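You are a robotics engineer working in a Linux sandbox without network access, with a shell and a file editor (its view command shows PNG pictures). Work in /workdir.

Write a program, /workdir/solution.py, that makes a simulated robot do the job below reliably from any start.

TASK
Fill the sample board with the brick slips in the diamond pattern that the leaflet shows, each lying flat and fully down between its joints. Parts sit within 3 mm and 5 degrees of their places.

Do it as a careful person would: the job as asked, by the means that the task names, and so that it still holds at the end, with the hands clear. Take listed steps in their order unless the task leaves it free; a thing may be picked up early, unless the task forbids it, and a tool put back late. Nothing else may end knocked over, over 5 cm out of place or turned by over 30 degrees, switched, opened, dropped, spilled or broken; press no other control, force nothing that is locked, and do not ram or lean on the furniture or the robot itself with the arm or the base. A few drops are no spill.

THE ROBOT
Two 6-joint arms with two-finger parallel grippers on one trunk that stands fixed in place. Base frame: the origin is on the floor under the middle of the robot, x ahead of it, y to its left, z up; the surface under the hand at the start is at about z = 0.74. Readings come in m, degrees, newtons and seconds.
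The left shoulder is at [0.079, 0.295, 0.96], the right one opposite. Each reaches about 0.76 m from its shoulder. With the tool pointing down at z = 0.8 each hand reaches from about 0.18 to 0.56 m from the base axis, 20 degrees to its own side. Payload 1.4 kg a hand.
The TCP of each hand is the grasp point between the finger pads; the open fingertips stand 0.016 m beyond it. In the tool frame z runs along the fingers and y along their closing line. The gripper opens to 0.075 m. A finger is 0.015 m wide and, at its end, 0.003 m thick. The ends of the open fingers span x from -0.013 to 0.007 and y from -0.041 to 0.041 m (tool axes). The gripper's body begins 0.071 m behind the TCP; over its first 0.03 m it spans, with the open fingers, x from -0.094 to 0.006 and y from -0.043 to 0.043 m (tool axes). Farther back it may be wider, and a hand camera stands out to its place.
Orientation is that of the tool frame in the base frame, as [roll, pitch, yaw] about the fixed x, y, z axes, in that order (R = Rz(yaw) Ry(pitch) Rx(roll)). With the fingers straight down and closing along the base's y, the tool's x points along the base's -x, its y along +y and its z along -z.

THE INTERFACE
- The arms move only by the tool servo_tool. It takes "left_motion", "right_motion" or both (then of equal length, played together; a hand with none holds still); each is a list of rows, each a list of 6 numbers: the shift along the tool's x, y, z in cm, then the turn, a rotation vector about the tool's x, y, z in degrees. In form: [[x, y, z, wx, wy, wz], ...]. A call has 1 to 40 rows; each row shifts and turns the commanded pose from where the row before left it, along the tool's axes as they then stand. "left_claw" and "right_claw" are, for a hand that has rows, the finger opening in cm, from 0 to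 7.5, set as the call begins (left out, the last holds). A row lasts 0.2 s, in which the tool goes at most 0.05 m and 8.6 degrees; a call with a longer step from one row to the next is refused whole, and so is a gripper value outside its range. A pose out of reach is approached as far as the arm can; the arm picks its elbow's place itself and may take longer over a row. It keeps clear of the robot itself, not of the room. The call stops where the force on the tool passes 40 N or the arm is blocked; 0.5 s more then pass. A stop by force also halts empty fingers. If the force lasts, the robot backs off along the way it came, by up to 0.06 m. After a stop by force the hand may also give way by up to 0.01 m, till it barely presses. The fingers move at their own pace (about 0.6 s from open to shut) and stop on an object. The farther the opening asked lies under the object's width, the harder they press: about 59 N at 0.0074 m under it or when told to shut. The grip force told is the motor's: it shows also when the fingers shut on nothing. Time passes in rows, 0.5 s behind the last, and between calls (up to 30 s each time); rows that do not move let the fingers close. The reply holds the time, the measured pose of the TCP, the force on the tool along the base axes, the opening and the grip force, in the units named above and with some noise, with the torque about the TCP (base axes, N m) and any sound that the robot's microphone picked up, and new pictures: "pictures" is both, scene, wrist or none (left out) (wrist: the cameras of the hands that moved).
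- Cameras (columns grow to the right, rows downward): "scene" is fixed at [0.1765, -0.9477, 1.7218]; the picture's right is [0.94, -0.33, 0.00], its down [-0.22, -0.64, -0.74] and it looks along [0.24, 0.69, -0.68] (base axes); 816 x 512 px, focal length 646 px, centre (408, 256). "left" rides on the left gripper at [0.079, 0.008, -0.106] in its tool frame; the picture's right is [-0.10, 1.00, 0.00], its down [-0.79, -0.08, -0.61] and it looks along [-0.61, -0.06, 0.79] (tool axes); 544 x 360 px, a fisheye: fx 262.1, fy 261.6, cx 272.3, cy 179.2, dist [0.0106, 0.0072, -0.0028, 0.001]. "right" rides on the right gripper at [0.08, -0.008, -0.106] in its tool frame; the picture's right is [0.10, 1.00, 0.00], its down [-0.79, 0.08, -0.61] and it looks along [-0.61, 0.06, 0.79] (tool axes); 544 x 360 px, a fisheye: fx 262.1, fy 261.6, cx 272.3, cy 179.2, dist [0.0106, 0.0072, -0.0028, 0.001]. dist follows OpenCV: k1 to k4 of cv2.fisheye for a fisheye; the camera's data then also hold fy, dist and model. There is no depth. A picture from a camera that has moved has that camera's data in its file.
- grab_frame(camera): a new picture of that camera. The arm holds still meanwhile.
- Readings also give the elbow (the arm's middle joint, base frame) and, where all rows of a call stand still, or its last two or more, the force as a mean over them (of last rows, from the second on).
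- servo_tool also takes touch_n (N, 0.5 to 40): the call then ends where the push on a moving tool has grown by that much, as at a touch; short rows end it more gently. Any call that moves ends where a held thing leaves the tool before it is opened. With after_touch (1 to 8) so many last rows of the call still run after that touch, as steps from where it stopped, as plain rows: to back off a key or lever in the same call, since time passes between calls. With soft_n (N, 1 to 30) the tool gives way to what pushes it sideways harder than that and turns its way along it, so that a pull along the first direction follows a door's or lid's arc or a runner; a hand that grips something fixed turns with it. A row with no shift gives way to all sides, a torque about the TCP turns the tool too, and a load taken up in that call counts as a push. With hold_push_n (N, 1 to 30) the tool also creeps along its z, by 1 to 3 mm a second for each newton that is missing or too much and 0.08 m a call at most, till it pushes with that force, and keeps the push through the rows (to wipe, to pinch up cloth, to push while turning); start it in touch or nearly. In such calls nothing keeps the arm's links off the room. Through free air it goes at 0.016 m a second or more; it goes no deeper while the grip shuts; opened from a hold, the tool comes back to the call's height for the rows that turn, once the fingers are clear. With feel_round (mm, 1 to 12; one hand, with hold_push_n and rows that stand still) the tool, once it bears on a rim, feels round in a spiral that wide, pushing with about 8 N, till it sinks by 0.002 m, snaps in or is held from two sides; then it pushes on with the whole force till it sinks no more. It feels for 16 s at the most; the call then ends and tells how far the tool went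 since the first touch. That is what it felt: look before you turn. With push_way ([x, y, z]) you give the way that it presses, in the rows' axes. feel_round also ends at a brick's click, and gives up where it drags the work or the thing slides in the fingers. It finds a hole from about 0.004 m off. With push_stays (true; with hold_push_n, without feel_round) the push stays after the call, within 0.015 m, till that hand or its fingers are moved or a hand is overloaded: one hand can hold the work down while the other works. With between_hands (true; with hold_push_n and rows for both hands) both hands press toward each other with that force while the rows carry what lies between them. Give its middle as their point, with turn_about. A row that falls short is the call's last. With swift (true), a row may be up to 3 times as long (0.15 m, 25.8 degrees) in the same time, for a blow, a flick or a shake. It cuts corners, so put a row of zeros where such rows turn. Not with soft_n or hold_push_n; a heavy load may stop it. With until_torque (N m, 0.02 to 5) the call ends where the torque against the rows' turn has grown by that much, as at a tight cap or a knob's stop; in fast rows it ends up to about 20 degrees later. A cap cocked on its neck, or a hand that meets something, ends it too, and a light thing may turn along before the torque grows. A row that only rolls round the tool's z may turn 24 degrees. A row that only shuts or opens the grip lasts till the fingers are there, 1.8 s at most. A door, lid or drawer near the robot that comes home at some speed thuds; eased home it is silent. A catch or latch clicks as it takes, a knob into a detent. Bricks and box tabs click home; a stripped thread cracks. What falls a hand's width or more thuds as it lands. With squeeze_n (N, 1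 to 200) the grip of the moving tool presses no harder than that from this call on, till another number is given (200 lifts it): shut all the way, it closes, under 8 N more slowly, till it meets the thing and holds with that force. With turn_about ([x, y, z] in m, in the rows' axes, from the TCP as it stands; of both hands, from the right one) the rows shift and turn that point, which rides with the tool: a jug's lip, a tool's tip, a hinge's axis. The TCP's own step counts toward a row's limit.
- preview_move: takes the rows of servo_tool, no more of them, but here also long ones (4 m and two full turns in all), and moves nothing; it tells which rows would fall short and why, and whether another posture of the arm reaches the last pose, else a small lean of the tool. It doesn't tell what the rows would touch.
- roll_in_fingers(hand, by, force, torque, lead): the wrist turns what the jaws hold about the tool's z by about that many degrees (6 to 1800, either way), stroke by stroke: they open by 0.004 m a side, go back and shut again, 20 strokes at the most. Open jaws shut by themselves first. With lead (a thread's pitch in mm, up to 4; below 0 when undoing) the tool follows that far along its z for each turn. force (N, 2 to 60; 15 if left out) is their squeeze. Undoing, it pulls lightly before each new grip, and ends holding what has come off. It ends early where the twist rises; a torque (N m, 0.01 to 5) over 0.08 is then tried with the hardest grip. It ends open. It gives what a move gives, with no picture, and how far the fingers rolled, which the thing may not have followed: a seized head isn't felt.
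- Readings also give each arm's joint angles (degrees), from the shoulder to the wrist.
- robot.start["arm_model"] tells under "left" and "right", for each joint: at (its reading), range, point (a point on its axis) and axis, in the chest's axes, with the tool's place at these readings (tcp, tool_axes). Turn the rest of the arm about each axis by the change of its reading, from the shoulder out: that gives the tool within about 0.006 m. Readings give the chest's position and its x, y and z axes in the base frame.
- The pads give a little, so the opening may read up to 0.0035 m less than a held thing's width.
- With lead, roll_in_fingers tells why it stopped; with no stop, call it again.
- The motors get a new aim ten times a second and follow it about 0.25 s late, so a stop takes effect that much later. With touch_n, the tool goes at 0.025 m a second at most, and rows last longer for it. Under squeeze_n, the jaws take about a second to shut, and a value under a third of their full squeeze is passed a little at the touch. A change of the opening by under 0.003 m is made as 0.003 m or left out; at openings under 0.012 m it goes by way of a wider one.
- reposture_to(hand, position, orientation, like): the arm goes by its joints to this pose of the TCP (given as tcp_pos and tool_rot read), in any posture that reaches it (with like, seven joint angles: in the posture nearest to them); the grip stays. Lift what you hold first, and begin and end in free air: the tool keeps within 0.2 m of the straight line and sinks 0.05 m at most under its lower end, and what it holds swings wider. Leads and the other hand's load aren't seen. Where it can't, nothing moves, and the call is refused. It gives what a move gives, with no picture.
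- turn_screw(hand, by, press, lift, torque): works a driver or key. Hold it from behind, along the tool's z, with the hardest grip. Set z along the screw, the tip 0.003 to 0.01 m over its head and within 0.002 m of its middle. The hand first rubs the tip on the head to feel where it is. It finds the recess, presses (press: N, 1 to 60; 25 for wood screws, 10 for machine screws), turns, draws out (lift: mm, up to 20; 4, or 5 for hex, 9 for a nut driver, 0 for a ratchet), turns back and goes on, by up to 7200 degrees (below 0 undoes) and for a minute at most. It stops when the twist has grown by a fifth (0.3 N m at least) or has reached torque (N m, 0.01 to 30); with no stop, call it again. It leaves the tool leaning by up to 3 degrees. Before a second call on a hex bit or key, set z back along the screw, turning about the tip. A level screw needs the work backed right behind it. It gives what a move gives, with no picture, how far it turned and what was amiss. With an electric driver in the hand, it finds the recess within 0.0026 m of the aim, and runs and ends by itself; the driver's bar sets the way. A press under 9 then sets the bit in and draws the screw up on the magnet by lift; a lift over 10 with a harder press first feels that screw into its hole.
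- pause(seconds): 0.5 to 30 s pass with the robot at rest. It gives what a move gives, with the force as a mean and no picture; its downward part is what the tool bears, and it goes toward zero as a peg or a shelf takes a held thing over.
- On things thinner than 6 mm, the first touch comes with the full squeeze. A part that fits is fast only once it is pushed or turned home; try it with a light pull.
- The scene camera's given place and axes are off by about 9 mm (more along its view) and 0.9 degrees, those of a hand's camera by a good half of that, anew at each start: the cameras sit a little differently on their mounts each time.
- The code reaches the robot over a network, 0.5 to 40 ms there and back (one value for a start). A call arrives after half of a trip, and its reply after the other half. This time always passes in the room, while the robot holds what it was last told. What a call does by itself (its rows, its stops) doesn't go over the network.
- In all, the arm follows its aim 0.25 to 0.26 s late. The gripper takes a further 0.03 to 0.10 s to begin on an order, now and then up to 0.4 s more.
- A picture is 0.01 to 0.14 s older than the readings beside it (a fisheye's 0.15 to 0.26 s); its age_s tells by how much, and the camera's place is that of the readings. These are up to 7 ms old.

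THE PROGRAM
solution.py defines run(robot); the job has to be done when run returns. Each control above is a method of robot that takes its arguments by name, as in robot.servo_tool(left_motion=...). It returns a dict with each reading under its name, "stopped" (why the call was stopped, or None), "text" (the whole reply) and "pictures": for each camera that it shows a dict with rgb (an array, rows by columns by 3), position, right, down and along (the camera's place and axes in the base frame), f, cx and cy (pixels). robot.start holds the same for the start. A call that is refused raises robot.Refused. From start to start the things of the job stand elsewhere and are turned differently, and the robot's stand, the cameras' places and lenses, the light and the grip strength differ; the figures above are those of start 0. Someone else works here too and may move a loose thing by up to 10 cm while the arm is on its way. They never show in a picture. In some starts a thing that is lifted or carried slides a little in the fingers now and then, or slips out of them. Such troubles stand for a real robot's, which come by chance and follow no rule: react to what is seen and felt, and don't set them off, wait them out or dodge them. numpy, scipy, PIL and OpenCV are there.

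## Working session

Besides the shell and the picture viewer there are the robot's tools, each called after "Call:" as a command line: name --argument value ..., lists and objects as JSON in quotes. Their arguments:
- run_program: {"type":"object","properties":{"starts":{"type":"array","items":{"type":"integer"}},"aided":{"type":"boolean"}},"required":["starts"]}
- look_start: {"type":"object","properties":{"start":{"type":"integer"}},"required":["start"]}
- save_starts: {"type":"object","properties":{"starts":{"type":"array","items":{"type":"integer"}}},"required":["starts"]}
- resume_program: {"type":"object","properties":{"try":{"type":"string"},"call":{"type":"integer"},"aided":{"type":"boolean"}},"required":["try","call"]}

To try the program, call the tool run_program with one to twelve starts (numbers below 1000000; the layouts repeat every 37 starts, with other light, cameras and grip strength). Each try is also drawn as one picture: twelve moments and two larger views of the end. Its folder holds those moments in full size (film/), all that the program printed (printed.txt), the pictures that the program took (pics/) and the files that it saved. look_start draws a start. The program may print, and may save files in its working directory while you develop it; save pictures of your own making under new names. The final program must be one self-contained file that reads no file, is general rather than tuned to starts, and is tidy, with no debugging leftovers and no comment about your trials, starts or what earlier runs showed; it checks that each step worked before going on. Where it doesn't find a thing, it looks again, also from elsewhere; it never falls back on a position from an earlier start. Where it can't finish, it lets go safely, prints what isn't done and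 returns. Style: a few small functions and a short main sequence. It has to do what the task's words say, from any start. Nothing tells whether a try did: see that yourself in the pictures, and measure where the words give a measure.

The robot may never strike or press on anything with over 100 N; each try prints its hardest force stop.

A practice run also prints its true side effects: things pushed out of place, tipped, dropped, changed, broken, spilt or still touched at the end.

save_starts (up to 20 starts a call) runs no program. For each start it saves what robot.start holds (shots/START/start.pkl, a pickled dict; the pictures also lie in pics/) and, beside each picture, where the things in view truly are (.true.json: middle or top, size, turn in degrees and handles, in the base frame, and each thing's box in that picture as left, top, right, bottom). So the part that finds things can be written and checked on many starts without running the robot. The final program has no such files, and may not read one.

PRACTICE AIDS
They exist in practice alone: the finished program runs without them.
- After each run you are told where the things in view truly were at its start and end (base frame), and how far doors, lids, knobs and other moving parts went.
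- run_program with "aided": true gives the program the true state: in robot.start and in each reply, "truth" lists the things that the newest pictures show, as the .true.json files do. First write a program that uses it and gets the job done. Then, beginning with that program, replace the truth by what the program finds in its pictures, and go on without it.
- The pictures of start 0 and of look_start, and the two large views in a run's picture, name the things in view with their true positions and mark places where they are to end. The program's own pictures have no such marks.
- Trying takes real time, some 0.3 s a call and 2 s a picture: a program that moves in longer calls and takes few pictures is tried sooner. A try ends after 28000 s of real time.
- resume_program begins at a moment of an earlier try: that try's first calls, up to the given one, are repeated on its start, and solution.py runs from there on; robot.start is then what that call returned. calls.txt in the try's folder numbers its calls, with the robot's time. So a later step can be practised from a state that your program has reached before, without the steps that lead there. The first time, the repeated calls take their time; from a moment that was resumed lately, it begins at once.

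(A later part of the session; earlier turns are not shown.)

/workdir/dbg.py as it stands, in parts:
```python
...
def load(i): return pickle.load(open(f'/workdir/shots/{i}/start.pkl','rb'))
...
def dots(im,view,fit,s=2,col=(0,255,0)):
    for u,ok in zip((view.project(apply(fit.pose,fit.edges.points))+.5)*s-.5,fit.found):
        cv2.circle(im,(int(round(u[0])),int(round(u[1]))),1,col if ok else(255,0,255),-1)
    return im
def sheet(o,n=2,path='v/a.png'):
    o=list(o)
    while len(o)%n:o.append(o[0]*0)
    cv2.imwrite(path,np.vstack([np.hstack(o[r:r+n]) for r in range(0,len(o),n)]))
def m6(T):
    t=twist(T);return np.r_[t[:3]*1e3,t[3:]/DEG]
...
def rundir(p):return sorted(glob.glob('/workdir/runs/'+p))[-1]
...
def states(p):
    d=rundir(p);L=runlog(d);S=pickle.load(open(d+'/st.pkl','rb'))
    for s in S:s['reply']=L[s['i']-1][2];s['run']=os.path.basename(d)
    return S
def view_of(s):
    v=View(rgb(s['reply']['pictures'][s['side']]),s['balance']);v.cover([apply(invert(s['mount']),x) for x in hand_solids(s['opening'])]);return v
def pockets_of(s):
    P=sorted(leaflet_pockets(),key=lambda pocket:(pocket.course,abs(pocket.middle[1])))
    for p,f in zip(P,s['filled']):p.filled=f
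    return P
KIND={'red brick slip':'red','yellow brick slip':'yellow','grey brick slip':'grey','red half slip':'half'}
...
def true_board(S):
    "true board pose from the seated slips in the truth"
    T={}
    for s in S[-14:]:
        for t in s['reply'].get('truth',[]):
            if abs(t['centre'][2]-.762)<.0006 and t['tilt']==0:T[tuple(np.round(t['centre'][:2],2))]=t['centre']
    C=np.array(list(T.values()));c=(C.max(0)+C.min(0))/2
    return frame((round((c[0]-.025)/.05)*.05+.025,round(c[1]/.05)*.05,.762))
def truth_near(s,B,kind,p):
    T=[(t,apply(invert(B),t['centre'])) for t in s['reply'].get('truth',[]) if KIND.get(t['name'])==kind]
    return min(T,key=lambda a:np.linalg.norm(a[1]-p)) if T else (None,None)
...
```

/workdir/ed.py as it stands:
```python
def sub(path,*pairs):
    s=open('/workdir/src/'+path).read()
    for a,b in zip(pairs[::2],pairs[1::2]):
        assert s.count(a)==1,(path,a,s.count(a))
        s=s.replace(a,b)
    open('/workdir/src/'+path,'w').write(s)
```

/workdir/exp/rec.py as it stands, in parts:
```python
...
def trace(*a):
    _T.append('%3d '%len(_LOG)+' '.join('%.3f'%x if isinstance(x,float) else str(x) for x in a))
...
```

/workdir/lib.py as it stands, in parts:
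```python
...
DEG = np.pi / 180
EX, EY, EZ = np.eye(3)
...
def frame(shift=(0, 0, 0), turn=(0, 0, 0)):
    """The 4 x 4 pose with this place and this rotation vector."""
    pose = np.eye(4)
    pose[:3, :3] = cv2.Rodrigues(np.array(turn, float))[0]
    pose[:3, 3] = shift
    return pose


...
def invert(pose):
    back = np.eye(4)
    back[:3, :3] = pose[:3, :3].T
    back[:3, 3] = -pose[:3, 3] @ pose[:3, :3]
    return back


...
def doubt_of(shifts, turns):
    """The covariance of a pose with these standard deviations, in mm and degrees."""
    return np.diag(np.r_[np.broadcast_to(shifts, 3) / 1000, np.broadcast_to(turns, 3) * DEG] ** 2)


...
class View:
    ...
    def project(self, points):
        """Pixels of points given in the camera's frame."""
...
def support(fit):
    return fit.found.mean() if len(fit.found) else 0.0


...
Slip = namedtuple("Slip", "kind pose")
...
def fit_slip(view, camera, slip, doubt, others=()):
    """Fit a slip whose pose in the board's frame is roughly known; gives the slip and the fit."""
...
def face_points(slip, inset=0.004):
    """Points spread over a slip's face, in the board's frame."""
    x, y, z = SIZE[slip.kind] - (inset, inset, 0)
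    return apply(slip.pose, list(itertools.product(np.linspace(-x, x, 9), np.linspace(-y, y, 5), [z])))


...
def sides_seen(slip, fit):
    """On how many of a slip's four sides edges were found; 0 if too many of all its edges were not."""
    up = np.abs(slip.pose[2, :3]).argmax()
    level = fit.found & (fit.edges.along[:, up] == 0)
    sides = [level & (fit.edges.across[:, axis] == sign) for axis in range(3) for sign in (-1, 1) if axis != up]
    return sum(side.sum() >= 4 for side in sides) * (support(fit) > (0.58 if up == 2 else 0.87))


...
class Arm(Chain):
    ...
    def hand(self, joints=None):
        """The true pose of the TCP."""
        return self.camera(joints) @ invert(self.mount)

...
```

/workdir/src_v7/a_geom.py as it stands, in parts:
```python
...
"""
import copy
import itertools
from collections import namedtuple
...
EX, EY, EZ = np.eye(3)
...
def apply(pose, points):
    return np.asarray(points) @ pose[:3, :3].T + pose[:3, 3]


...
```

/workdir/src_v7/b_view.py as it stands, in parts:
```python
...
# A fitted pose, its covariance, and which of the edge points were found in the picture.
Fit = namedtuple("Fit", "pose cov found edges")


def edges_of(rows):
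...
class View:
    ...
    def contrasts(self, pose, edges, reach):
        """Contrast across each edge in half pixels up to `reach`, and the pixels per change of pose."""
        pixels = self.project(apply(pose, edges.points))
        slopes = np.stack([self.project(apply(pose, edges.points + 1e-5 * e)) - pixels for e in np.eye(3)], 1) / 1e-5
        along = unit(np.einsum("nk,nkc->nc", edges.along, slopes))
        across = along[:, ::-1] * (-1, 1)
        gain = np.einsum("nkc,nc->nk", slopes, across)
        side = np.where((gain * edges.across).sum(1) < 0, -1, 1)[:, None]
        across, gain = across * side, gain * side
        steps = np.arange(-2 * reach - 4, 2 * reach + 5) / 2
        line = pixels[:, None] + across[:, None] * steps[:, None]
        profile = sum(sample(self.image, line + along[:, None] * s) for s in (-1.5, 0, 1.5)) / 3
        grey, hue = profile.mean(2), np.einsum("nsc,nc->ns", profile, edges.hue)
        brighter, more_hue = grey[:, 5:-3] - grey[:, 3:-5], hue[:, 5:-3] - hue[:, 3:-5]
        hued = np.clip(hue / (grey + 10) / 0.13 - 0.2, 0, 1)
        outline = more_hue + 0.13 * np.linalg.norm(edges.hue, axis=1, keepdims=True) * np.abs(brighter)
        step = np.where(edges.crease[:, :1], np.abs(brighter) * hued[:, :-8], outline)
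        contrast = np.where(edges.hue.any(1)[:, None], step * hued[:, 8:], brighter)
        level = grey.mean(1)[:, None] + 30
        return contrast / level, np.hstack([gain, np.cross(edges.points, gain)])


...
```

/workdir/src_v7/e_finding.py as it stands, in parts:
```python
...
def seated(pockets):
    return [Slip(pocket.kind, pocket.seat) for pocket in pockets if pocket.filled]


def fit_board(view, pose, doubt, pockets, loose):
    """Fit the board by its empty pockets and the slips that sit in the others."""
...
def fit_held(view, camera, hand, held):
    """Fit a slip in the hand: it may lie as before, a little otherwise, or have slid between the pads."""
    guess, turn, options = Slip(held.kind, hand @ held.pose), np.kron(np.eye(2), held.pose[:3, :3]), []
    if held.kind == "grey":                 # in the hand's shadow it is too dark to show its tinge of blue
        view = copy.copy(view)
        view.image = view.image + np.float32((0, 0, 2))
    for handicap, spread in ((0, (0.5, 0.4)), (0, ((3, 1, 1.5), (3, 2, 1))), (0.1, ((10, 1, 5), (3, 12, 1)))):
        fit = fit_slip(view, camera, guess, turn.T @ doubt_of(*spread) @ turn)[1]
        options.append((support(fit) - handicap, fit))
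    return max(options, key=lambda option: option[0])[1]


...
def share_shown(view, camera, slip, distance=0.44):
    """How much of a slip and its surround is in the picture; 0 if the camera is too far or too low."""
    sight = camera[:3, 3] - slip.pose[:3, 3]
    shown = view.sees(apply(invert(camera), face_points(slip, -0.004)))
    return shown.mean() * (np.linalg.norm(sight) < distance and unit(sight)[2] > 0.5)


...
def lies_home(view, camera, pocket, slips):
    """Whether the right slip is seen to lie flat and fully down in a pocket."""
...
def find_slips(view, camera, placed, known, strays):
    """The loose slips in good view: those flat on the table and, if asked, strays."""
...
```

View /workdir/v/a.png

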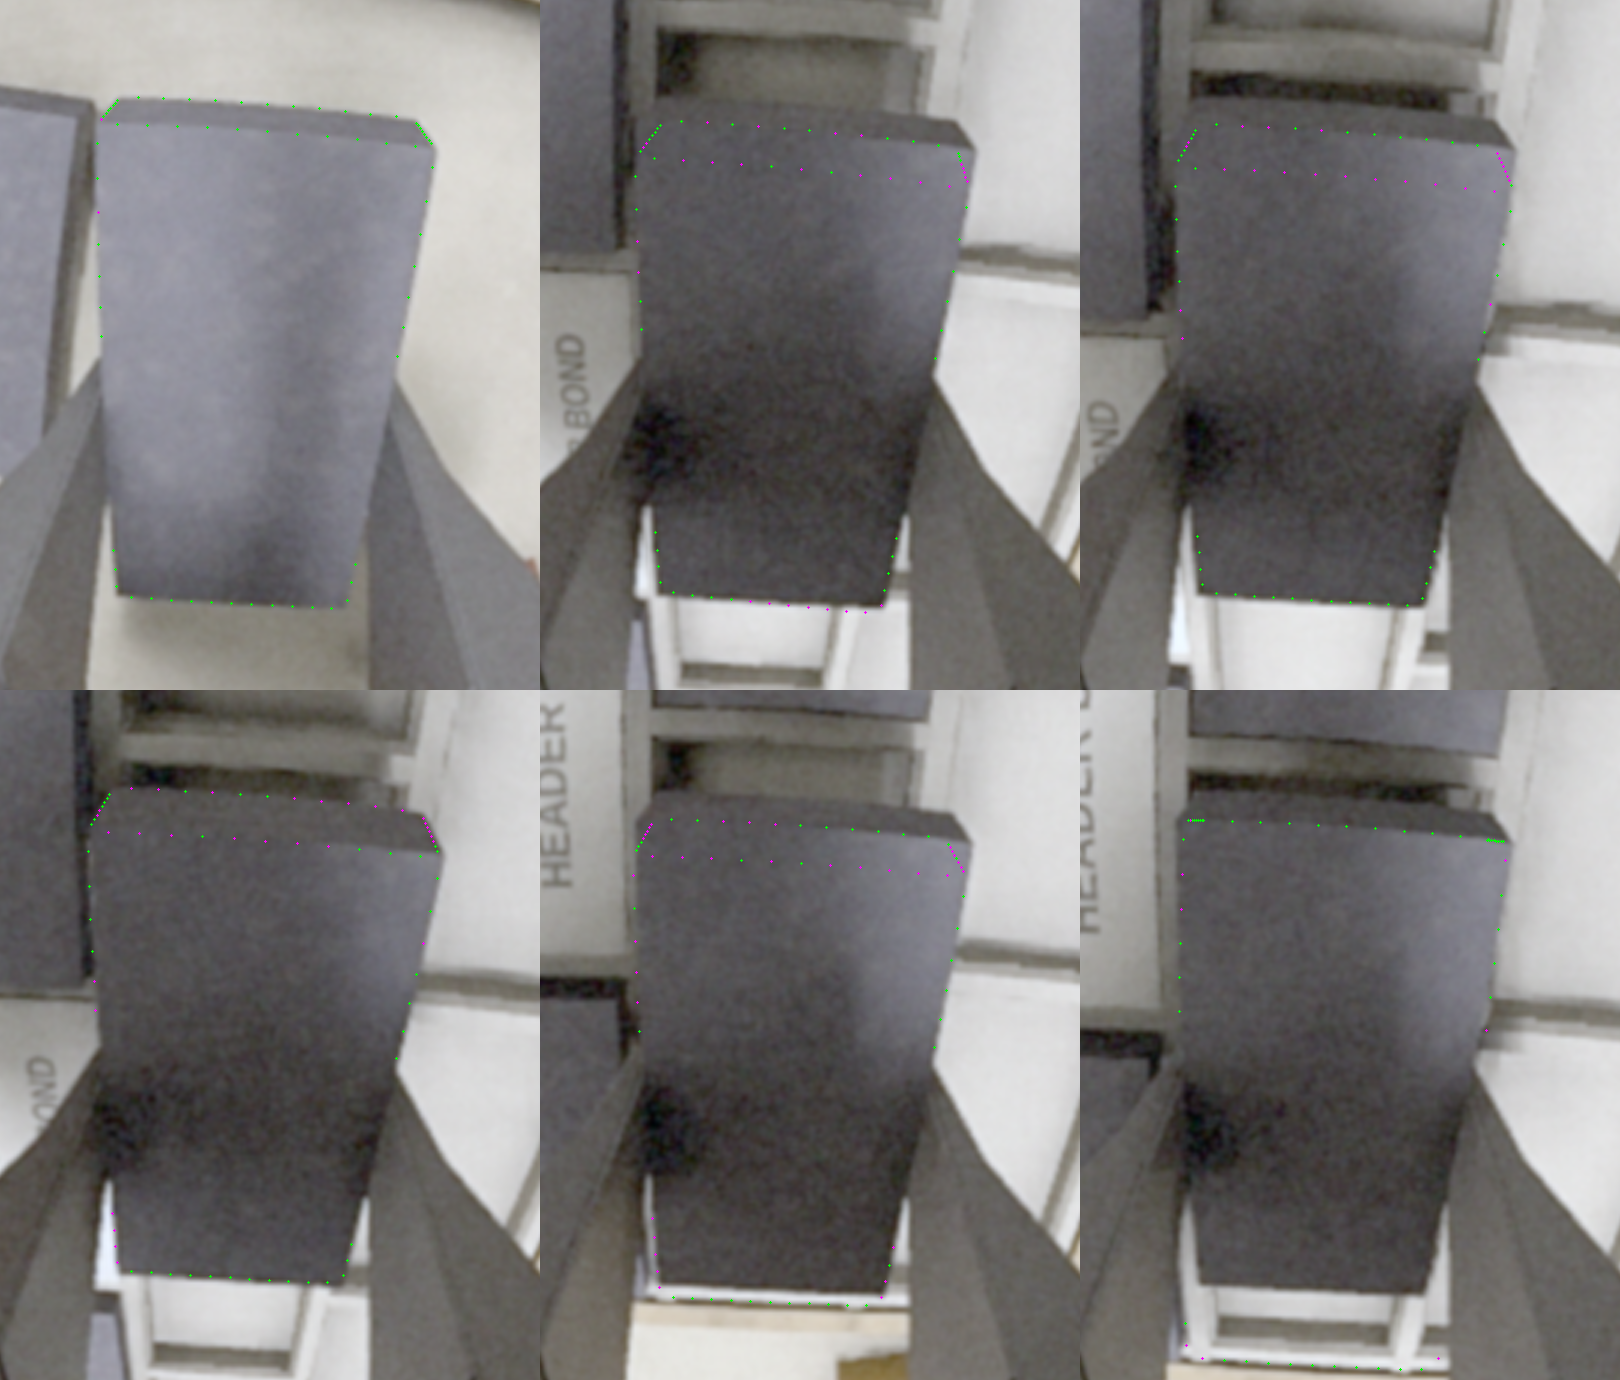

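```bash
cd /workdir && nproc && cat > t8.py <<'E'
from dbg import *
import sys,copy
np.set_printoptions(precision=1,suppress=True,linewidth=220)
SP=((0,(.5,.4)),(0,((3,1,1.5),(3,2,1))),(.1,((10,1,5),(3,12,1))))
def lift(v,a,b):
    w=copy.copy(v);w.image=v.image.copy();g=v.image.mean(2)
    w.image[...,2]+=a*np.exp(-g/b);return w
def fitv(w,s,held):
    cam=s['cam0'];hand=cam@invert(s['mount'])
    guess,turn=Slip(held.kind,hand@held.pose),np.kron(np.eye(2),held.pose[:3,:3])
    F=[(fit_slip(w,cam,guess,turn.T@doubt_of(*sp)@turn)[1],h) for h,sp in SP]
    f=max(F,key=lambda x:support(x[0])-x[1])[0]
    return s['mount']@f.pose,support(f)
V={'+2':(2,1e9),'+4':(4,1e9),'+6':(6,1e9),'6/40':(6,40),'8/40':(8,40),'12/30':(12,30),'8/80':(8,80),'12/60':(12,60),'20/40':(20,40)}
OFF=[np.eye(4),frame((.004,0,0)),frame((-.004,0,0)),frame((-.003,0,.002),EY*9*DEG),frame((.006,0,.002),-EY*9*DEG)]
def one(run):
    out=[];T=open(rundir(run)+'/trace.txt').read().split('\n');picks=[int(l.split()[0]) for l in T if ' width ' in l];cur=None
    for s in states(run):
        if s['who']!='regard' or not s['held'] or s['held'][0]!='grey':continue
        k=max(p for p in picks if p<=s['i']);first=k!=cur;cur=k;v=view_of(s);n=0 if first else n+1
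        if n>2:continue
        if first:
            R={m:fitv(lift(v,*p),s,Slip(*s['held'])) for m,p in V.items()};ref=R['+4'][0]
            out.append((run,s['i'],True,{m:[(m6(invert(ref)@r[0]),r[1])] for m,r in R.items()}));continue
        row={}
        for m,p in V.items():
            w=lift(v,*p);row[m]=[]
            for o in OFF:
                pose,sup=fitv(w,s,Slip('grey',o@ref));row[m].append((m6(invert(ref)@pose),sup))
        out.append((run,s['i'],False,row))
    return out
if __name__=='__main__':
    from multiprocessing import Pool
    R=[os.path.basename(d) for d in sorted(glob.glob('runs/03[3489]_*')+glob.glob('runs/04[347]_*')) if os.path.exists(d+'/st.pkl')][::-1]
    print(len(R))
    with Pool(2) as P:O=sum(P.map(one,R,1),[])
    pickle.dump(O,open('t8.pkl','wb'))
E
cat > t9.py <<'E'
import pickle,numpy as np
np.set_printoptions(precision=1,suppress=True,linewidth=250)
O=pickle.load(open('t8.pkl','rb'))
for first in(True,False):
  R=[o for o in O if o[2]==first]
  for n in R[0][3]:
    d=np.array([[r[0] for r in o[3][n]] for o in R]);s=np.array([[r[1] for r in o[3][n]] for o in R]);j=np.hypot(d[...,0],d[...,1])
    print('%-6s'%n,len(R),'mean',d[:,0].mean(0),'med %.2f'%np.median(j[:,0]),'>1:',(j>1).sum(0),'>2:',(j>2).sum(0),'rot>3',(np.abs(d[...,3:]).max(-1)>3).sum(0),'sup med %.2f min %.2f <.75: %d'%(np.median(s[:,0]),s[:,0].min(),(s[:,0]<.75).sum()))
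for o in O:
    if max(np.hypot(*r[0][0][:2]) for r in o[3].values())>1.5:
        print(o[0],o[1],o[2],' '.join('%s %.1f/%.0f/%.2f'%(n,r[0][0][0],r[0][0][4],r[0][1]) for n,r in o[3].items()))
E
export OMP_NUM_THREADS=1 OPENBLAS_NUM_THREADS=1; time python t8.py && python t9.py
```

```text
2
33
Still running in the background as job /tmp/bash_jobs.1000/00b348566d37 (pid 11468).
```

```bash
cat /tmp/bash_jobs.1000/00b348566d37/stdout | cut -c1-230; cat /tmp/bash_jobs.1000/00b348566d37/stderr
```

```text
2
33
+2     201 mean [-0.1 -0.  -0.2  0.   0.1  0. ] med 0.10 >1: [0] >2: [0] rot>3 [1] sup med 0.99 min 0.62 <.75: 8
+4     201 mean [0. 0. 0. 0. 0. 0.] med 0.00 >1: [0] >2: [0] rot>3 [0] sup med 0.99 min 0.68 <.75: 2
+6     201 mean [ 0.   0.   0.1 -0.  -0.  -0. ] med 0.02 >1: [0] >2: [0] rot>3 [0] sup med 0.99 min 0.74 <.75: 1
6/40   201 mean [-0.2  0.  -0.2  0.   0.1  0. ] med 0.14 >1: [0] >2: [0] rot>3 [0] sup med 0.99 min 0.68 <.75: 2
8/40   201 mean [-0.1  0.  -0.2  0.   0.1  0. ] med 0.11 >1: [0] >2: [0] rot>3 [1] sup med 0.99 min 0.66 <.75: 2
12/30  201 mean [-0.1  0.  -0.3  0.   0.1 -0. ] med 0.14 >1: [0] >2: [0] rot>3 [1] sup med 0.99 min 0.64 <.75: 1
8/80   201 mean [-0. -0. -0.  0.  0. -0.] med 0.03 >1: [0] >2: [0] rot>3 [0] sup med 0.99 min 0.77 <.75: 0
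12/60  201 mean [-0.  -0.  -0.1  0.   0.  -0. ] med 0.06 >1: [0] >2: [0] rot>3 [0] sup med 0.99 min 0.77 <.75: 0
20/40  201 mean [-0.1 -0.  -0.2  0.   0.  -0. ] med 0.11 >1: [0] >2: [0] rot>3 [1] sup med 0.99 min 0.80 <.75: 0
+2     396 mean [ 0.   0.  -0.1  0.   0.1  0. ] med 0.13 >1: [ 5  6  5 10 65] >2: [ 4  5  2  7 34] rot>3 [ 6  9  6 16 75] sup med 0.91 min 0.49 <.75: 13
+4     396 mean [ 0.1 -0.  -0.1  0.   0.1  0. ] med 0.13 >1: [  2   3   3   4 103] >2: [ 0  1  0  0 52] rot>3 [  3   4   7   9 113] sup med 0.91 min 0.65 <.75: 9
+6     396 mean [ 0.1 -0.  -0.1 -0.   0.1  0. ] med 0.14 >1: [  2   4   5   8 150] >2: [  0   2   0   4 105] rot>3 [  5   4   6  14 155] sup med 0.91 min 0.67 <.75: 6
6/40   396 mean [ 0.   0.  -0.2 -0.   0.   0. ] med 0.13 >1: [ 3  9  1  4 76] >2: [ 0  6  0  2 52] rot>3 [ 4  2  3 11 74] sup med 0.91 min 0.67 <.75: 7
8/40   396 mean [ 0.  -0.  -0.2 -0.   0.   0. ] med 0.13 >1: [ 4 29  3  8 90] >2: [ 0 23  0  7 64] rot>3 [ 2  1  3 18 94] sup med 0.91 min 0.64 <.75: 7
12/30  396 mean [ 0.  -0.  -0.3 -0.   0.   0. ] med 0.13 >1: [  8  61  12  22 116] >2: [ 2 52  4 13 89] rot>3 [  2  10   3  25 116] sup med 0.90 min 0.61 <.75: 14
8/80   396 mean [ 0.1 -0.  -0.2 -0.   0.   0. ] med 0.13 >1: [  6  15   3   6 127] >2: [ 0  8  0  3 89] rot>3 [  4   4   5  13 127] sup med 0.91 min 0.58 <.75: 5
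12/60  396 mean [ 0.1 -0.  -0.2 -0.   0.   0. ] med 0.13 >1: [  5  55   6  15 148] >2: [  0  46   1   9 111] rot>3 [  4  11   5  17 145] sup med 0.91 min 0.69 <.75: 6
20/40  396 mean [ 0.1 -0.  -0.3 -0.   0.1  0. ] med 0.14 >1: [ 17  90  37  35 196] >2: [ 10  79  25  19 152] rot>3 [  5  18   5  21 201] sup med 0.88 min 0.59 <.75: 36
047_start35 227 False +2 0.9/3/0.65 +4 0.9/3/0.65 +6 0.9/3/0.67 6/40 0.9/3/0.67 8/40 1.0/-0/0.68 12/30 2.5/-1/0.69 8/80 1.2/0/0.58 12/60 1.0/-0/0.69 20/40 2.4/-0/0.75
047_start35 231 False +2 0.7/3/0.71 +4 0.8/3/0.72 +6 0.8/3/0.71 6/40 0.8/3/0.71 8/40 1.1/0/0.64 12/30 1.7/-0/0.69 8/80 1.0/0/0.66 12/60 1.7/-0/0.69 20/40 1.8/-0/0.70
047_start35 307 False +2 -4.9/-4/0.64 +4 -0.5/-1/0.77 +6 -0.1/-1/0.78 6/40 -0.2/-1/0.76 8/40 -0.3/-1/0.83 12/30 -0.2/-1/0.87 8/80 -0.1/-1/0.84 12/60 0.0/-0/0.90 20/40 -0.0/-0/0.87
047_start35 311 False +2 -4.9/-5/0.61 +4 -0.2/-0/0.86 +6 -0.1/-0/0.84 6/40 -0.2/-0/0.81 8/40 -0.1/-0/0.84 12/30 -0.1/-0/0.80 8/80 -0.0/-1/0.90 12/60 0.0/-1/0.87 20/40 -0.0/-0/0.72
047_start35 363 False +2 -4.9/-2/0.49 +4 -0.3/2/0.75 +6 0.1/1/0.74 6/40 -0.3/1/0.74 8/40 -0.2/-1/0.77 12/30 -0.1/-1/0.84 8/80 0.0/-1/0.86 12/60 0.0/-1/0.88 20/40 -0.1/-0/0.81
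047_start35 367 False +2 -2.2/15/0.88 +4 -0.2/-1/0.86 +6 -0.1/-1/0.84 6/40 -0.1/-1/0.87 8/40 -0.1/-0/0.87 12/30 -0.1/-0/0.80 8/80 0.0/-1/0.91 12/60 0.0/-1/0.88 20/40 -0.1/-1/0.75
044_start61 151 False +2 0.6/1/0.76 +4 0.5/1/0.78 +6 0.5/1/0.76 6/40 0.6/1/0.91 8/40 0.5/1/0.91 12/30 0.6/1/0.76 8/80 0.5/1/0.84 12/60 0.3/1/0.85 20/40 1.2/0/0.75
044_start61 282 False +2 0.2/-0/0.81 +4 0.6/-1/0.94 +6 0.6/-1/0.94 6/40 0.5/-1/0.87 8/40 0.4/-1/0.84 12/30 3.7/2/0.61 8/80 0.5/-1/0.93 12/60 0.4/-1/0.79 20/40 3.7/2/0.63
044_start208 279 False +2 -0.0/2/0.92 +4 -0.0/2/0.92 +6 -0.0/1/0.90 6/40 -0.1/1/0.93 8/40 -0.1/2/0.92 12/30 -0.2/1/0.83 8/80 -0.1/2/0.92 12/60 -0.1/2/0.92 20/40 3.9/1/0.67
044_start123 221 False +2 0.0/1/0.91 +4 0.0/1/0.91 +6 0.0/1/0.91 6/40 -0.0/1/0.89 8/40 -0.1/1/0.89 12/30 -0.2/1/0.86 8/80 0.0/1/0.90 12/60 -0.0/1/0.87 20/40 3.1/3/0.65
043_start171 322 False +2 0.1/1/0.90 +4 0.2/1/0.90 +6 0.1/1/0.90 6/40 0.1/1/0.88 8/40 0.1/1/0.90 12/30 0.1/-0/0.83 8/80 0.1/1/0.90 12/60 0.1/1/0.91 20/40 4.3/2/0.75
043_start134 237 False +2 0.3/2/0.86 +4 0.3/2/0.80 +6 0.3/2/0.80 6/40 0.3/1/0.83 8/40 0.2/1/0.80 12/30 0.1/1/0.79 8/80 0.2/2/0.81 12/60 0.2/2/0.84 20/40 6.5/8/0.74
039_start81 291 False +2 0.1/-0/0.86 +4 0.1/-0/0.86 +6 0.1/-0/0.86 6/40 0.1/-0/0.89 8/40 0.1/-0/0.88 12/30 -0.1/-0/0.87 8/80 0.1/-0/0.90 12/60 0.0/-0/0.88 20/40 2.6/1/0.73
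039_start60 305 False +2 -0.1/-0/0.93 +4 -0.1/0/0.96 +6 -0.1/0/0.94 6/40 -0.1/-0/0.93 8/40 -0.1/-0/0.93 12/30 -0.1/-0/0.90 8/80 -0.1/-0/0.93 12/60 -0.1/-0/0.93 20/40 3.7/1/0.72
039_start134 239 False +2 0.1/-0/0.91 +4 0.1/-0/0.91 +6 0.1/-0/0.91 6/40 0.0/-0/0.90 8/40 0.0/-0/0.88 12/30 -0.1/-0/0.84 8/80 0.1/-0/0.90 12/60 0.1/-0/0.87 20/40 3.7/2/0.67
038_start61 161 False +2 0.5/2/0.75 +4 0.4/2/0.75 +6 0.5/2/0.75 6/40 1.0/2/0.79 8/40 1.1/2/0.72 12/30 1.1/1/0.74 8/80 0.8/2/0.72 12/60 0.8/2/0.74 20/40 1.9/-0/0.65
034_start75 283 False +2 0.2/-0/0.98 +4 0.1/-0/0.95 +6 0.1/-0/1.00 6/40 0.1/-0/0.96 8/40 0.1/-0/0.95 12/30 1.7/1/0.95 8/80 0.2/-0/0.98 12/60 1.8/1/0.95 20/40 -0.0/-0/0.97
033_start83 281 False +2 0.0/-0/0.93 +4 0.0/-0/0.93 +6 0.0/-0/0.93 6/40 -0.0/-0/0.91 8/40 -0.0/-0/0.91 12/30 -0.1/-0/0.91 8/80 0.0/-0/0.93 12/60 -0.0/-0/0.91 20/40 4.4/2/0.82

real	9m41.345s
user	18m38.759s
sys	0m2.863s
```

```bash
cd /workdir && for f in ev4.py ev5.py ev6.py; do echo "#### $f"; cat $f; done
```

```text
#### ev4.py
from dbg import *
import sys
np.set_printoptions(precision=1,suppress=True,linewidth=200)
tp=fn=fp=0;E=[]
for p in sys.argv[1:]:
  S=states(p);B=true_board(S)
  for s in S:
    if s['who']!='scan':continue
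    v=view_of(s);cam=s['cam'];P=pockets_of(s)
    T=[Slip(KIND[t['name']],invert(B)@frame(t['centre'],EZ*t['yaw']*DEG)) for t in s['reply']['truth'] if t['name'] in KIND]
    T=[t for t in T if not any(np.linalg.norm(t.pose[:3,3]-x.pose[:3,3])<.004 for x in seated(P))]
    F=find_slips(v,cam,seated(P),abs(cam[1,3])<.25 or any(on_board(t) for t in T))
    for f in F:
        m=[t for t in T if t.kind==f.kind and np.linalg.norm(t.pose[:3,3]-f.pose[:3,3])<.015]
        if not m:fp+=1;print('FP',s['run'],s['i'],f.kind,m6(f.pose))
        else:tp+=1;E.append((f.pose[:3,3]-m[0].pose[:3,3])*1e3)
    for t in T:
        if share_shown(v,cam,t)>.85 and not any(t.kind==f.kind and np.linalg.norm(t.pose[:3,3]-f.pose[:3,3])<.015 for f in F):
            fn+=1;print('FN',s['run'],s['i'],t.kind,m6(t.pose),'dist %.2f'%np.linalg.norm(cam[:3,3]-t.pose[:3,3]))
print(tp,fn,fp,np.mean(E,0),np.std(E,0))
#### ev5.py
from dbg import *
import sys,lib
np.set_printoptions(precision=1,suppress=True,linewidth=200,sign=' ',floatmode='fixed')
rng=np.random.default_rng(0)
def measure(v,cam,kind,seat,others):
    home=Slip(kind,seat);o=[]
    for d in (doubt_of(.5,.4),doubt_of(.8,.8),doubt_of(4,(8,5,3))):
        sl,f=fit_slip(v,cam,home,d,others);off=face_points(sl,0)-face_points(home,0)
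        level=f.edges.along[:,2]==0
        sd=[(level&(f.edges.across[:,a]==s)) for a in(0,1) for s in(-1,1)]
        o.append(dict(sup=support(f),sides=sides_seen(f),lat=np.abs(off[:,:2]).max()*1e3,rise=off[:,2].max()*1e3,worst=min((f.found&x).sum()/max(x.sum(),1) for x in sd),least=min(x.sum() for x in sd)))
    return o
R=[]
for p in sys.argv[1:]:
    S=states(p);B=true_board(S)
    for s in S:
        if s['who'] not in('check','inspect'):continue
        v=view_of(s);cam=s['cam'];P=pockets_of(s);sl=seated(P)
        for pk in P:
            if not pk.filled:continue
            home=Slip(pk.kind,pk.seat)
            if share_shown(v,cam,home,.28)<.9:continue
            t,c=truth_near(s,B,pk.kind,pk.seat[:3,3])
            if t is None or np.linalg.norm(c-pk.seat[:3,3])>.002:continue
            others=[x for x in sl if x.pose is not pk.seat]
            info=(s['run'][-7:],s['i'],pk.kind,pk.course,round(pk.middle[1],3),round(share_shown(v,cam,home),2),round(np.linalg.norm(cam[:3,3]-pk.middle),2))
            R.append((1,info,measure(v,cam,pk.kind,pk.seat,others)))
            ax=rng.integers(2);sg=rng.choice([-1,1]);h=SIZE[pk.kind];e=np.eye(3)[ax]*sg
            low=-h*(e+EZ);up=frame(low+e*rng.uniform(.0025,.004),np.cross(e,EZ)*np.arcsin(.01/2/h[ax]))@frame(-low)
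            fake=pk.seat@invert(up)
            old=lib.BOARD_BOX;lib.BOARD_BOX=(old[0],old[1]*(1,1,.8))
            R.append((0,info+(ax,sg),measure(v,cam,pk.kind,fake,others)));lib.BOARD_BOX=old
pickle.dump(R,open('home.pkl','wb'));print(len(R))
#### ev6.py
"ev6.py RUN [from to] : find_slips with strays on logged scans against the truth"
from dbg import *
import sys,time
run=sys.argv[1];a,b=(int(sys.argv[2]),int(sys.argv[3])) if len(sys.argv)>3 else (0,9999)
V=len(sys.argv)>4
if V:lib.trace=lambda *a:print('     ',*['%.2f'%x if isinstance(x,float) else x for x in a]) if a[0]=='cand' and (not a[2] or 1) else None
S=states(run);B=true_board(states("028_start39") if "start39" in run else S);n=0;t0=time.time();nf=0
for s in S:
    if s['who']!='scan' or not a<=s['i']<=b:continue
    v=view_of(s);P=pockets_of(s);F=find_slips(v,s['cam'],seated(P),[Slip(*x) for x in s["loose"]],True);n+=1
    T=[(KIND[t['name']],apply(invert(B),t['centre']),min(t['tilt'],180-t['tilt'])) for t in s['reply'].get('truth',[]) if t['name'] in KIND]
    used=set()
    for f in F:
        tilt=np.degrees(np.arccos(min(1,abs(f.pose[2,2]))));c=[(np.linalg.norm((t[1]-f.pose[:3,3])[:2]),j) for j,t in enumerate(T) if t[0]==f.kind];d,j=min(c,default=(9,-1))
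        ok=d<.02 and abs(T[j][2]-tilt)<9;nf+=1
        if ok:used.add(j)
        if not ok or tilt>25:print(run[4:],s['i'],'ok ' if ok else 'BAD',f.kind,(f.pose[:3,3]*1e3).round(),round(tilt),'| true',*([(T[j][1]*1e3).round(),T[j][2]] if j>=0 else []))
    for j,t in enumerate(T):
        if t[2]>25 and j not in used and share_shown(v,s['cam'],Slip(t[0],frame(t[1])))>.8:print(run[4:],s['i'],'MISS',t[0],(t[1]*1e3).round(),t[2],'cam',(s['cam'][:3,3]*1e3).round())
print(run,n,'scans',nf,'found',round((time.time()-t0)/n,2),'s each')
```

```bash
cd /workdir && python - <<'E'
from ed import sub
sub('b_view.py','''for s in (-1.5, 0, 1.5)) / 3
''','''for s in (-1.5, 0, 1.5)) / 3 + SHADE_BLUE
''','''Fit = namedtuple("Fit", "pose cov found edges")
''','''Fit = namedtuple("Fit", "pose cov found edges")
SHADE_BLUE = np.float32((0, 0, 4))          # makes up for the tinge of blue that dark things lose in the shade
''')
sub('e_finding.py','''    if held.kind == "grey":                 # in the hand's shadow it is too dark to show its tinge of blue
        view = copy.copy(view)
        view.image = view.image + np.float32((0, 0, 2))
''','')
sub('a_geom.py','import copy\n','')
E
./build.sh; cat > t10.py <<'E'
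from dbg import *
import sys,lib
np.set_printoptions(precision=1,suppress=True,linewidth=220)
V=(0,2,4)
def one(run):
    S=states(run);out=[]
    if not any('truth' in s['reply'] for s in S):return out
    B=true_board(S)
    for n,s in enumerate(S):
        if s['who']=='regard':continue
        P=pockets_of(s)
        if not any(p.filled and p.kind=='grey' for p in P) and n%3:continue
        if n%2 and '047' not in run and s['who']!='confirm':continue
        v=view_of(s);cam=s['cam'];loose=[Slip(*x) for x in s['loose']]
        T=[(KIND[t['name']],apply(invert(B),t['centre']),t) for t in s['reply'].get('truth',[]) if t['name'] in KIND]
        for b in V:
            lib.SHADE_BLUE=np.float32((0,0,b))
            f=fit_board(v,invert(s['cam0']),s['doubt'],P,loose)
            out.append(('board',run,s['i'],b,support(f),f.found.sum(),m6(cam@f.pose)))
            for p in P:
                if p.kind!='grey' or share_shown(v,cam,Slip(p.kind,p.seat),.28)<.7:continue
                d=min([(np.linalg.norm((c-p.seat[:3,3])*(1,1,2)),k) for k,c,t in T]+[(9,'')])
                state='home' if d[0]<.0022 else 'near' if d[0]<.03 else 'empty'
                if state=='empty' and p.filled and s['who']!='confirm':continue
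                out.append(('home',run,s['i'],b,state,(p.course,p.middle[1]),bool(lies_home(v,cam,p,seated(P)))))
            if s['who']=='scan':
                L=[x for x in T if not any(np.linalg.norm(x[1]-y.pose[:3,3])<.004 for y in seated(P))]
                strays=any(x[1][2]>-.008 for x in L)
                F=find_slips(v,cam,seated(P),loose,strays)
                for f in F:
                    m=[x for x in L if x[0]==f.kind and np.linalg.norm(x[1]-f.pose[:3,3])<.015]
                    out.append(('find',run,s['i'],b,'tp' if m else 'fp',f.kind,(f.pose[:3,3]-(m[0][1] if m else 0))*1e3))
                for k,c,t in L:
                    sl=Slip(k,frame(c,EZ*t['yaw']*DEG))
                    if share_shown(v,cam,sl)>.85 and not any(k==f.kind and np.linalg.norm(c-f.pose[:3,3])<.015 for f in F):
                        out.append(('find',run,s['i'],b,'fn',k,c*1e3))
    return out
if __name__=='__main__':
    from multiprocessing import Pool
    R=[os.path.basename(d) for d in sorted(glob.glob('runs/03[89]_*')+glob.glob('runs/04[37]_*')) if os.path.exists(d+'/st.pkl')][::-1]
    print(R)
    with Pool(2) as P:O=sum(P.map(one,R,1),[])
    pickle.dump(O,open('t10.pkl','wb'))
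E
cat > t11.py <<'E'
import pickle,numpy as np,collections as C
np.set_printoptions(precision=2,suppress=True,linewidth=250)
O=pickle.load(open('t10.pkl','rb'));V=sorted({o[3] for o in O})
for b in V:
    B=[o for o in O if o[0]=='board' and o[3]==b and o[5]>50];d=np.array([o[6] for o in B])
    print(b,'board',len(B),'sup',np.percentile([o[4] for o in B],[2,10,50]),'mean',d.mean(0),'sd',d.std(0))
for b in V:print(b,'home',sorted(C.Counter((o[4],o[6]) for o in O if o[0]=='home' and o[3]==b).items()))
for b in V:print(b,'home35',sorted(C.Counter((o[4],o[6]) for o in O if o[0]=='home' and o[3]==b and '047' in o[1]).items()))
for b in V:print(b,'find',sorted(C.Counter((o[5],o[4]) for o in O if o[0]=='find' and o[3]==b).items()))
for o in O:
    if o[0]=='home' and o[4]!='home' and o[6]:print(o)
for o in O:
    if o[0]=='find' and (o[4]=='fp' or o[4]=='fn' and o[5]=='grey'):print(o[1:6],o[6].round())
E
export OMP_NUM_THREADS=1 OPENBLAS_NUM_THREADS=1; time python t10.py && python t11.py
```

```text
['047_start35', '043_start97', '043_start84', '043_start58', '043_start51', '043_start171', '043_start134', '039_start97', '039_start93', '039_start81', '039_start60', '039_start58', '039_start134', '038_start61', '038_start60', '038_start23', '038_start21']
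Still running in the background as job /tmp/bash_jobs.1000/4e4038cb4d24 (pid 11643).
```

```bash
head -c 14000 /tmp/bash_jobs.1000/4e4038cb4d24/stdout | cut -c1-260; cat /tmp/bash_jobs.1000/4e4038cb4d24/stderr
```

```text
['047_start35', '043_start97', '043_start84', '043_start58', '043_start51', '043_start171', '043_start134', '039_start97', '039_start93', '039_start81', '039_start60', '039_start58', '039_start134', '038_start61', '038_start60', '038_start23', '038_start21']
0 board 623 sup [0.71 0.76 0.85] mean [ 0.03 -0.   -0.03 -0.   -0.01 -0.  ] sd [0.15 0.24 0.26 0.12 0.11 0.06]
2 board 623 sup [0.72 0.78 0.85] mean [-0.02 -0.   -0.13 -0.   -0.02 -0.01] sd [0.18 0.25 0.28 0.12 0.12 0.06]
4 board 623 sup [0.73 0.78 0.86] mean [-0.04 -0.   -0.18 -0.   -0.03 -0.02] sd [0.22 0.25 0.3  0.13 0.13 0.07]
0 home [(('empty', False), 227), (('home', False), 138), (('home', True), 606), (('near', False), 10)]
2 home [(('empty', False), 227), (('home', False), 140), (('home', True), 604), (('near', False), 9), (('near', True), 1)]
4 home [(('empty', False), 227), (('home', False), 162), (('home', True), 582), (('near', False), 9), (('near', True), 1)]
0 home35 [(('empty', False), 26), (('home', False), 26), (('home', True), 46), (('near', False), 7)]
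2 home35 [(('empty', False), 26), (('home', False), 22), (('home', True), 50), (('near', False), 6), (('near', True), 1)]
4 home35 [(('empty', False), 26), (('home', False), 21), (('home', True), 51), (('near', False), 6), (('near', True), 1)]
0 find [(('grey', 'fn'), 24), (('grey', 'fp'), 2), (('grey', 'tp'), 143), (('half', 'fn'), 1), (('half', 'fp'), 1), (('half', 'tp'), 111), (('red', 'fn'), 2), (('red', 'fp'), 4), (('red', 'tp'), 153), (('yellow', 'fn'), 4), (('yellow', 'tp'), 73)]
2 find [(('grey', 'fn'), 7), (('grey', 'fp'), 3), (('grey', 'tp'), 165), (('half', 'fn'), 1), (('half', 'fp'), 1), (('half', 'tp'), 111), (('red', 'fn'), 2), (('red', 'fp'), 1), (('red', 'tp'), 154), (('yellow', 'fn'), 4), (('yellow', 'tp'), 72)]
4 find [(('grey', 'fn'), 4), (('grey', 'fp'), 3), (('grey', 'tp'), 169), (('half', 'fn'), 1), (('half', 'fp'), 1), (('half', 'tp'), 111), (('red', 'fn'), 2), (('red', 'fp'), 1), (('red', 'tp'), 155), (('yellow', 'fn'), 4), (('yellow', 'tp'), 72)]
('home', '047_start35', 340, 2, 'near', (3, np.float64(-0.054999999999999986)), True)
('home', '047_start35', 376, 4, 'near', (3, np.float64(0.055000000000000014)), True)
('047_start35', 14, 0, 'fn', 'grey') [ -40. -389.  -12.]
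('047_start35', 14, 2, 'fn', 'grey') [ -40. -389.  -12.]
('047_start35', 14, 4, 'fn', 'grey') [ -40. -389.  -12.]
('047_start35', 30, 0, 'fn', 'grey') [190. 267. -12.]
('047_start35', 59, 0, 'fn', 'grey') [ -44. -258.  -12.]
('047_start35', 59, 0, 'fn', 'grey') [ -40. -389.  -12.]
('047_start35', 59, 0, 'fn', 'grey') [  41. -262.  -12.]
('047_start35', 59, 2, 'fn', 'grey') [ -44. -258.  -12.]
('047_start35', 132, 0, 'fp', 'grey') [ 3. -6.  5.]
('047_start35', 132, 2, 'fp', 'grey') [ 3. -5.  4.]
('047_start35', 132, 4, 'fp', 'grey') [ 3. -6.  5.]
('047_start35', 260, 0, 'fn', 'grey') [ -44. -258.  -12.]
('047_start35', 266, 0, 'fn', 'grey') [-118. -271.  -12.]
('047_start35', 272, 0, 'fn', 'grey') [ -44. -258.  -12.]
('047_start35', 272, 2, 'fn', 'grey') [ -44. -258.  -12.]
('047_start35', 276, 0, 'fn', 'grey') [-118. -271.  -12.]
('047_start35', 350, 0, 'fn', 'grey') [-60. -55.   0.]
('047_start35', 378, 0, 'fn', 'grey') [-59.  52.   6.]
('047_start35', 392, 0, 'fn', 'grey') [-59.  52.   6.]
('047_start35', 398, 0, 'fn', 'grey') [-59.  52.   6.]
('047_start35', 398, 2, 'fn', 'grey') [-59.  52.   6.]
('047_start35', 398, 4, 'fp', 'grey') [ 35. -33.   5.]
('047_start35', 398, 4, 'fn', 'grey') [-59.  52.   6.]
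('047_start35', 423, 0, 'fp', 'grey') [-34.  34.  21.]
('047_start35', 423, 2, 'fp', 'grey') [-34.  34.  20.]
('047_start35', 423, 4, 'fp', 'grey') [-34.  34.  21.]
('047_start35', 433, 0, 'fn', 'grey') [-59.  55.   0.]
('047_start35', 433, 2, 'fn', 'grey') [-59.  55.   0.]
('047_start35', 433, 4, 'fn', 'grey') [-59.  55.   0.]
('043_start171', 248, 0, 'fn', 'grey') [-138. -276.  -12.]
('043_start134', 256, 0, 'fn', 'grey') [-138. -276.  -12.]
('043_start134', 281, 0, 'fn', 'grey') [-43. 256. -12.]
('043_start134', 481, 2, 'fp', 'grey') [-267. -455.  -13.]
('039_start97', 251, 0, 'fn', 'grey') [-138. -276.  -12.]
('039_start60', 229, 0, 'fn', 'grey') [-138. -276.  -12.]
('039_start58', 343, 0, 'fn', 'grey') [150. 251.   3.]
('039_start58', 343, 2, 'fn', 'grey') [150. 251.   3.]
('039_start58', 343, 4, 'fn', 'grey') [150. 251.   3.]
('039_start58', 352, 0, 'fp', 'red') [ 51. 394.   3.]
('039_start58', 352, 0, 'fn', 'grey') [150. 251.   3.]
('039_start58', 352, 2, 'fp', 'red') [ 52. 393.   5.]
('039_start58', 352, 2, 'fn', 'grey') [150. 251.   3.]
('039_start58', 352, 4, 'fp', 'red') [ 52. 393.   5.]
('039_start134', 677, 0, 'fp', 'red') [-92. 146.  26.]
('039_start134', 690, 0, 'fp', 'red') [-92. 146.  26.]
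('039_start134', 957, 0, 'fp', 'red') [-91. 147.  28.]
('038_start60', 240, 0, 'fn', 'grey') [-138. -276.  -12.]
('038_start23', 47, 0, 'fp', 'half') [138. 323. -11.]
('038_start23', 47, 2, 'fp', 'half') [138. 323. -11.]
('038_start23', 47, 4, 'fp', 'half') [138. 323. -11.]
('038_start23', 238, 0, 'fn', 'grey') [-138. -276.  -12.]
('038_start23', 272, 0, 'fn', 'grey') [-138. -276.  -12.]

real	19m17.108s
user	34m21.474s
sys	0m13.495s
```

```bash
cd /workdir && cat > an53.py <<'E'
from dbg import *
import sys,lib
np.set_printoptions(precision=1,suppress=True,linewidth=220)
S=states('047_start35');B=true_board(S);o=[]
for s in S:
    if s['who']=='regard' or not 336<s['i']<432:continue
    v=view_of(s);cam=s['cam'];P=pockets_of(s)
    for p in P:
        if p.kind!='grey' or p.course!=3 or share_shown(v,cam,Slip(p.kind,p.seat),.28)<.7:continue
        t,c=truth_near(s,B,'grey',p.seat[:3,3])
        if t is None or not .0022<np.linalg.norm((c-p.seat[:3,3])*(1,1,2))<.03:continue
        print(s['i'],s['who'],c*1e3,t['tilt'],t['yaw'],'cam',cam[:3,3]*1e3)
        for b in(0,2,4):
            lib.SHADE_BLUE=np.float32((0,0,b));home=Slip(p.kind,p.seat);others=[x for x in seated(P) if x.pose is not p.seat];txt=''
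            for d in(doubt_of(.5,.4),doubt_of(4,(8,5,3))):
                sl,f=fit_slip(v,cam,home,d,others);off=face_points(sl,0)-face_points(home,0)
                txt+=' | sup %.2f sides %d lat %.1f z %.1f'%(support(f),sides_seen(sl,f),np.abs(off[:,:2]).max()*1e3,off[:,2].max()*1e3)
                if s['i'] in(340,376) and b==(2 if s['i']==340 else 4):
                    im=np.clip(255*(v.image[...,::-1]/255.)**.45,0,255).astype(np.uint8);im=cv2.resize(im,None,fx=4,fy=4,interpolation=cv2.INTER_CUBIC);dots(im,v,f,4)
                    u=(v.project(apply(invert(cam),p.middle))*4).astype(int);x0=max(0,u[0]-250);y0=max(0,u[1]-380);o.append(im[y0:y0+700,x0:x0+500])
            print('    ',b,txt)
sheet(o,4)
E
python an53.py
```

```text
338 confirm [-60. -60.   6.] 7 89.0 cam [ -56.9 -147.8  170.8]
     0  | sup 0.39 sides 0 lat 1.0 z 0.1 | sup 0.47 sides 0 lat 3.6 z 11.0
     2  | sup 0.48 sides 0 lat 1.1 z 0.2 | sup 0.76 sides 4 lat 4.2 z 10.1
     4  | sup 0.52 sides 0 lat 1.2 z 0.3 | sup 0.86 sides 4 lat 4.5 z 10.8
340 scan [-60. -60.   6.] 7 89.0 cam [ -57.7 -126.7  230.8]
     0  | sup 0.35 sides 0 lat 0.5 z 0.2 | sup 0.78 sides 4 lat 2.2 z 9.3
     2  | sup 0.35 sides 0 lat 0.4 z 0.1 | sup 0.79 sides 4 lat 2.9 z 5.7
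     4  | sup 0.35 sides 0 lat 0.4 z 0.1 | sup 0.85 sides 4 lat 3.8 z 7.5
376 confirm [-59.  52.   6.] 7 90.0 cam [-61.    7.6 170.7]
     0  | sup 0.22 sides 0 lat 0.2 z 0.1 | sup 0.54 sides 0 lat 2.2 z 7.4
     2  | sup 0.26 sides 0 lat 0.6 z 0.2 | sup 0.74 sides 3 lat 1.8 z 6.7
     4  | sup 0.21 sides 0 lat 0.5 z 0.2 | sup 0.80 sides 4 lat 2.0 z 5.2
378 scan [-59.  52.   6.] 7 90.0 cam [-59.8 -19.1 236.7]
     0  | sup 0.58 sides 0 lat 0.5 z 0.1 | sup 0.70 sides 4 lat 0.9 z 8.9
     2  | sup 0.61 sides 2 lat 0.7 z -0.0 | sup 0.75 sides 4 lat 2.1 z 7.0
     4  | sup 0.61 sides 2 lat 0.7 z -0.0 | sup 0.85 sides 4 lat 2.3 z 9.5
405 scan [-59.  52.   6.] 7 90.0 cam [-98.5 151.4 217.1]
     0  | sup 0.44 sides 0 lat 0.7 z 0.2 | sup 0.90 sides 4 lat 2.0 z 12.4
     2  | sup 0.43 sides 0 lat 0.7 z 0.2 | sup 0.91 sides 4 lat 2.6 z 11.7
     4  | sup 0.44 sides 0 lat 0.7 z 0.2 | sup 0.90 sides 4 lat 2.3 z 12.5
411 scan [-59.  52.   6.] 7 90.0 cam [ 51.1 154.7 214.3]
     0  | sup 0.21 sides 0 lat 0.3 z 0.1 | sup 0.84 sides 4 lat 4.3 z 7.0
     2  | sup 0.34 sides 0 lat 0.4 z 0.1 | sup 0.82 sides 4 lat 3.6 z 9.0
     4  | sup 0.35 sides 0 lat 0.9 z 0.1 | sup 0.80 sides 4 lat 2.9 z 9.7
423 scan [-59.  52.   6.] 7 90.0 cam [-61.1 112.4 209.6]
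     0  | sup 0.26 sides 0 lat 0.4 z 0.1 | sup 0.98 sides 4 lat 2.2 z 12.3
     2  | sup 0.24 sides 0 lat 0.4 z 0.1 | sup 0.98 sides 4 lat 2.2 z 12.4
     4  | sup 0.26 sides 0 lat 0.4 z 0.1 | sup 0.98 sides 4 lat 2.2 z 12.3
```

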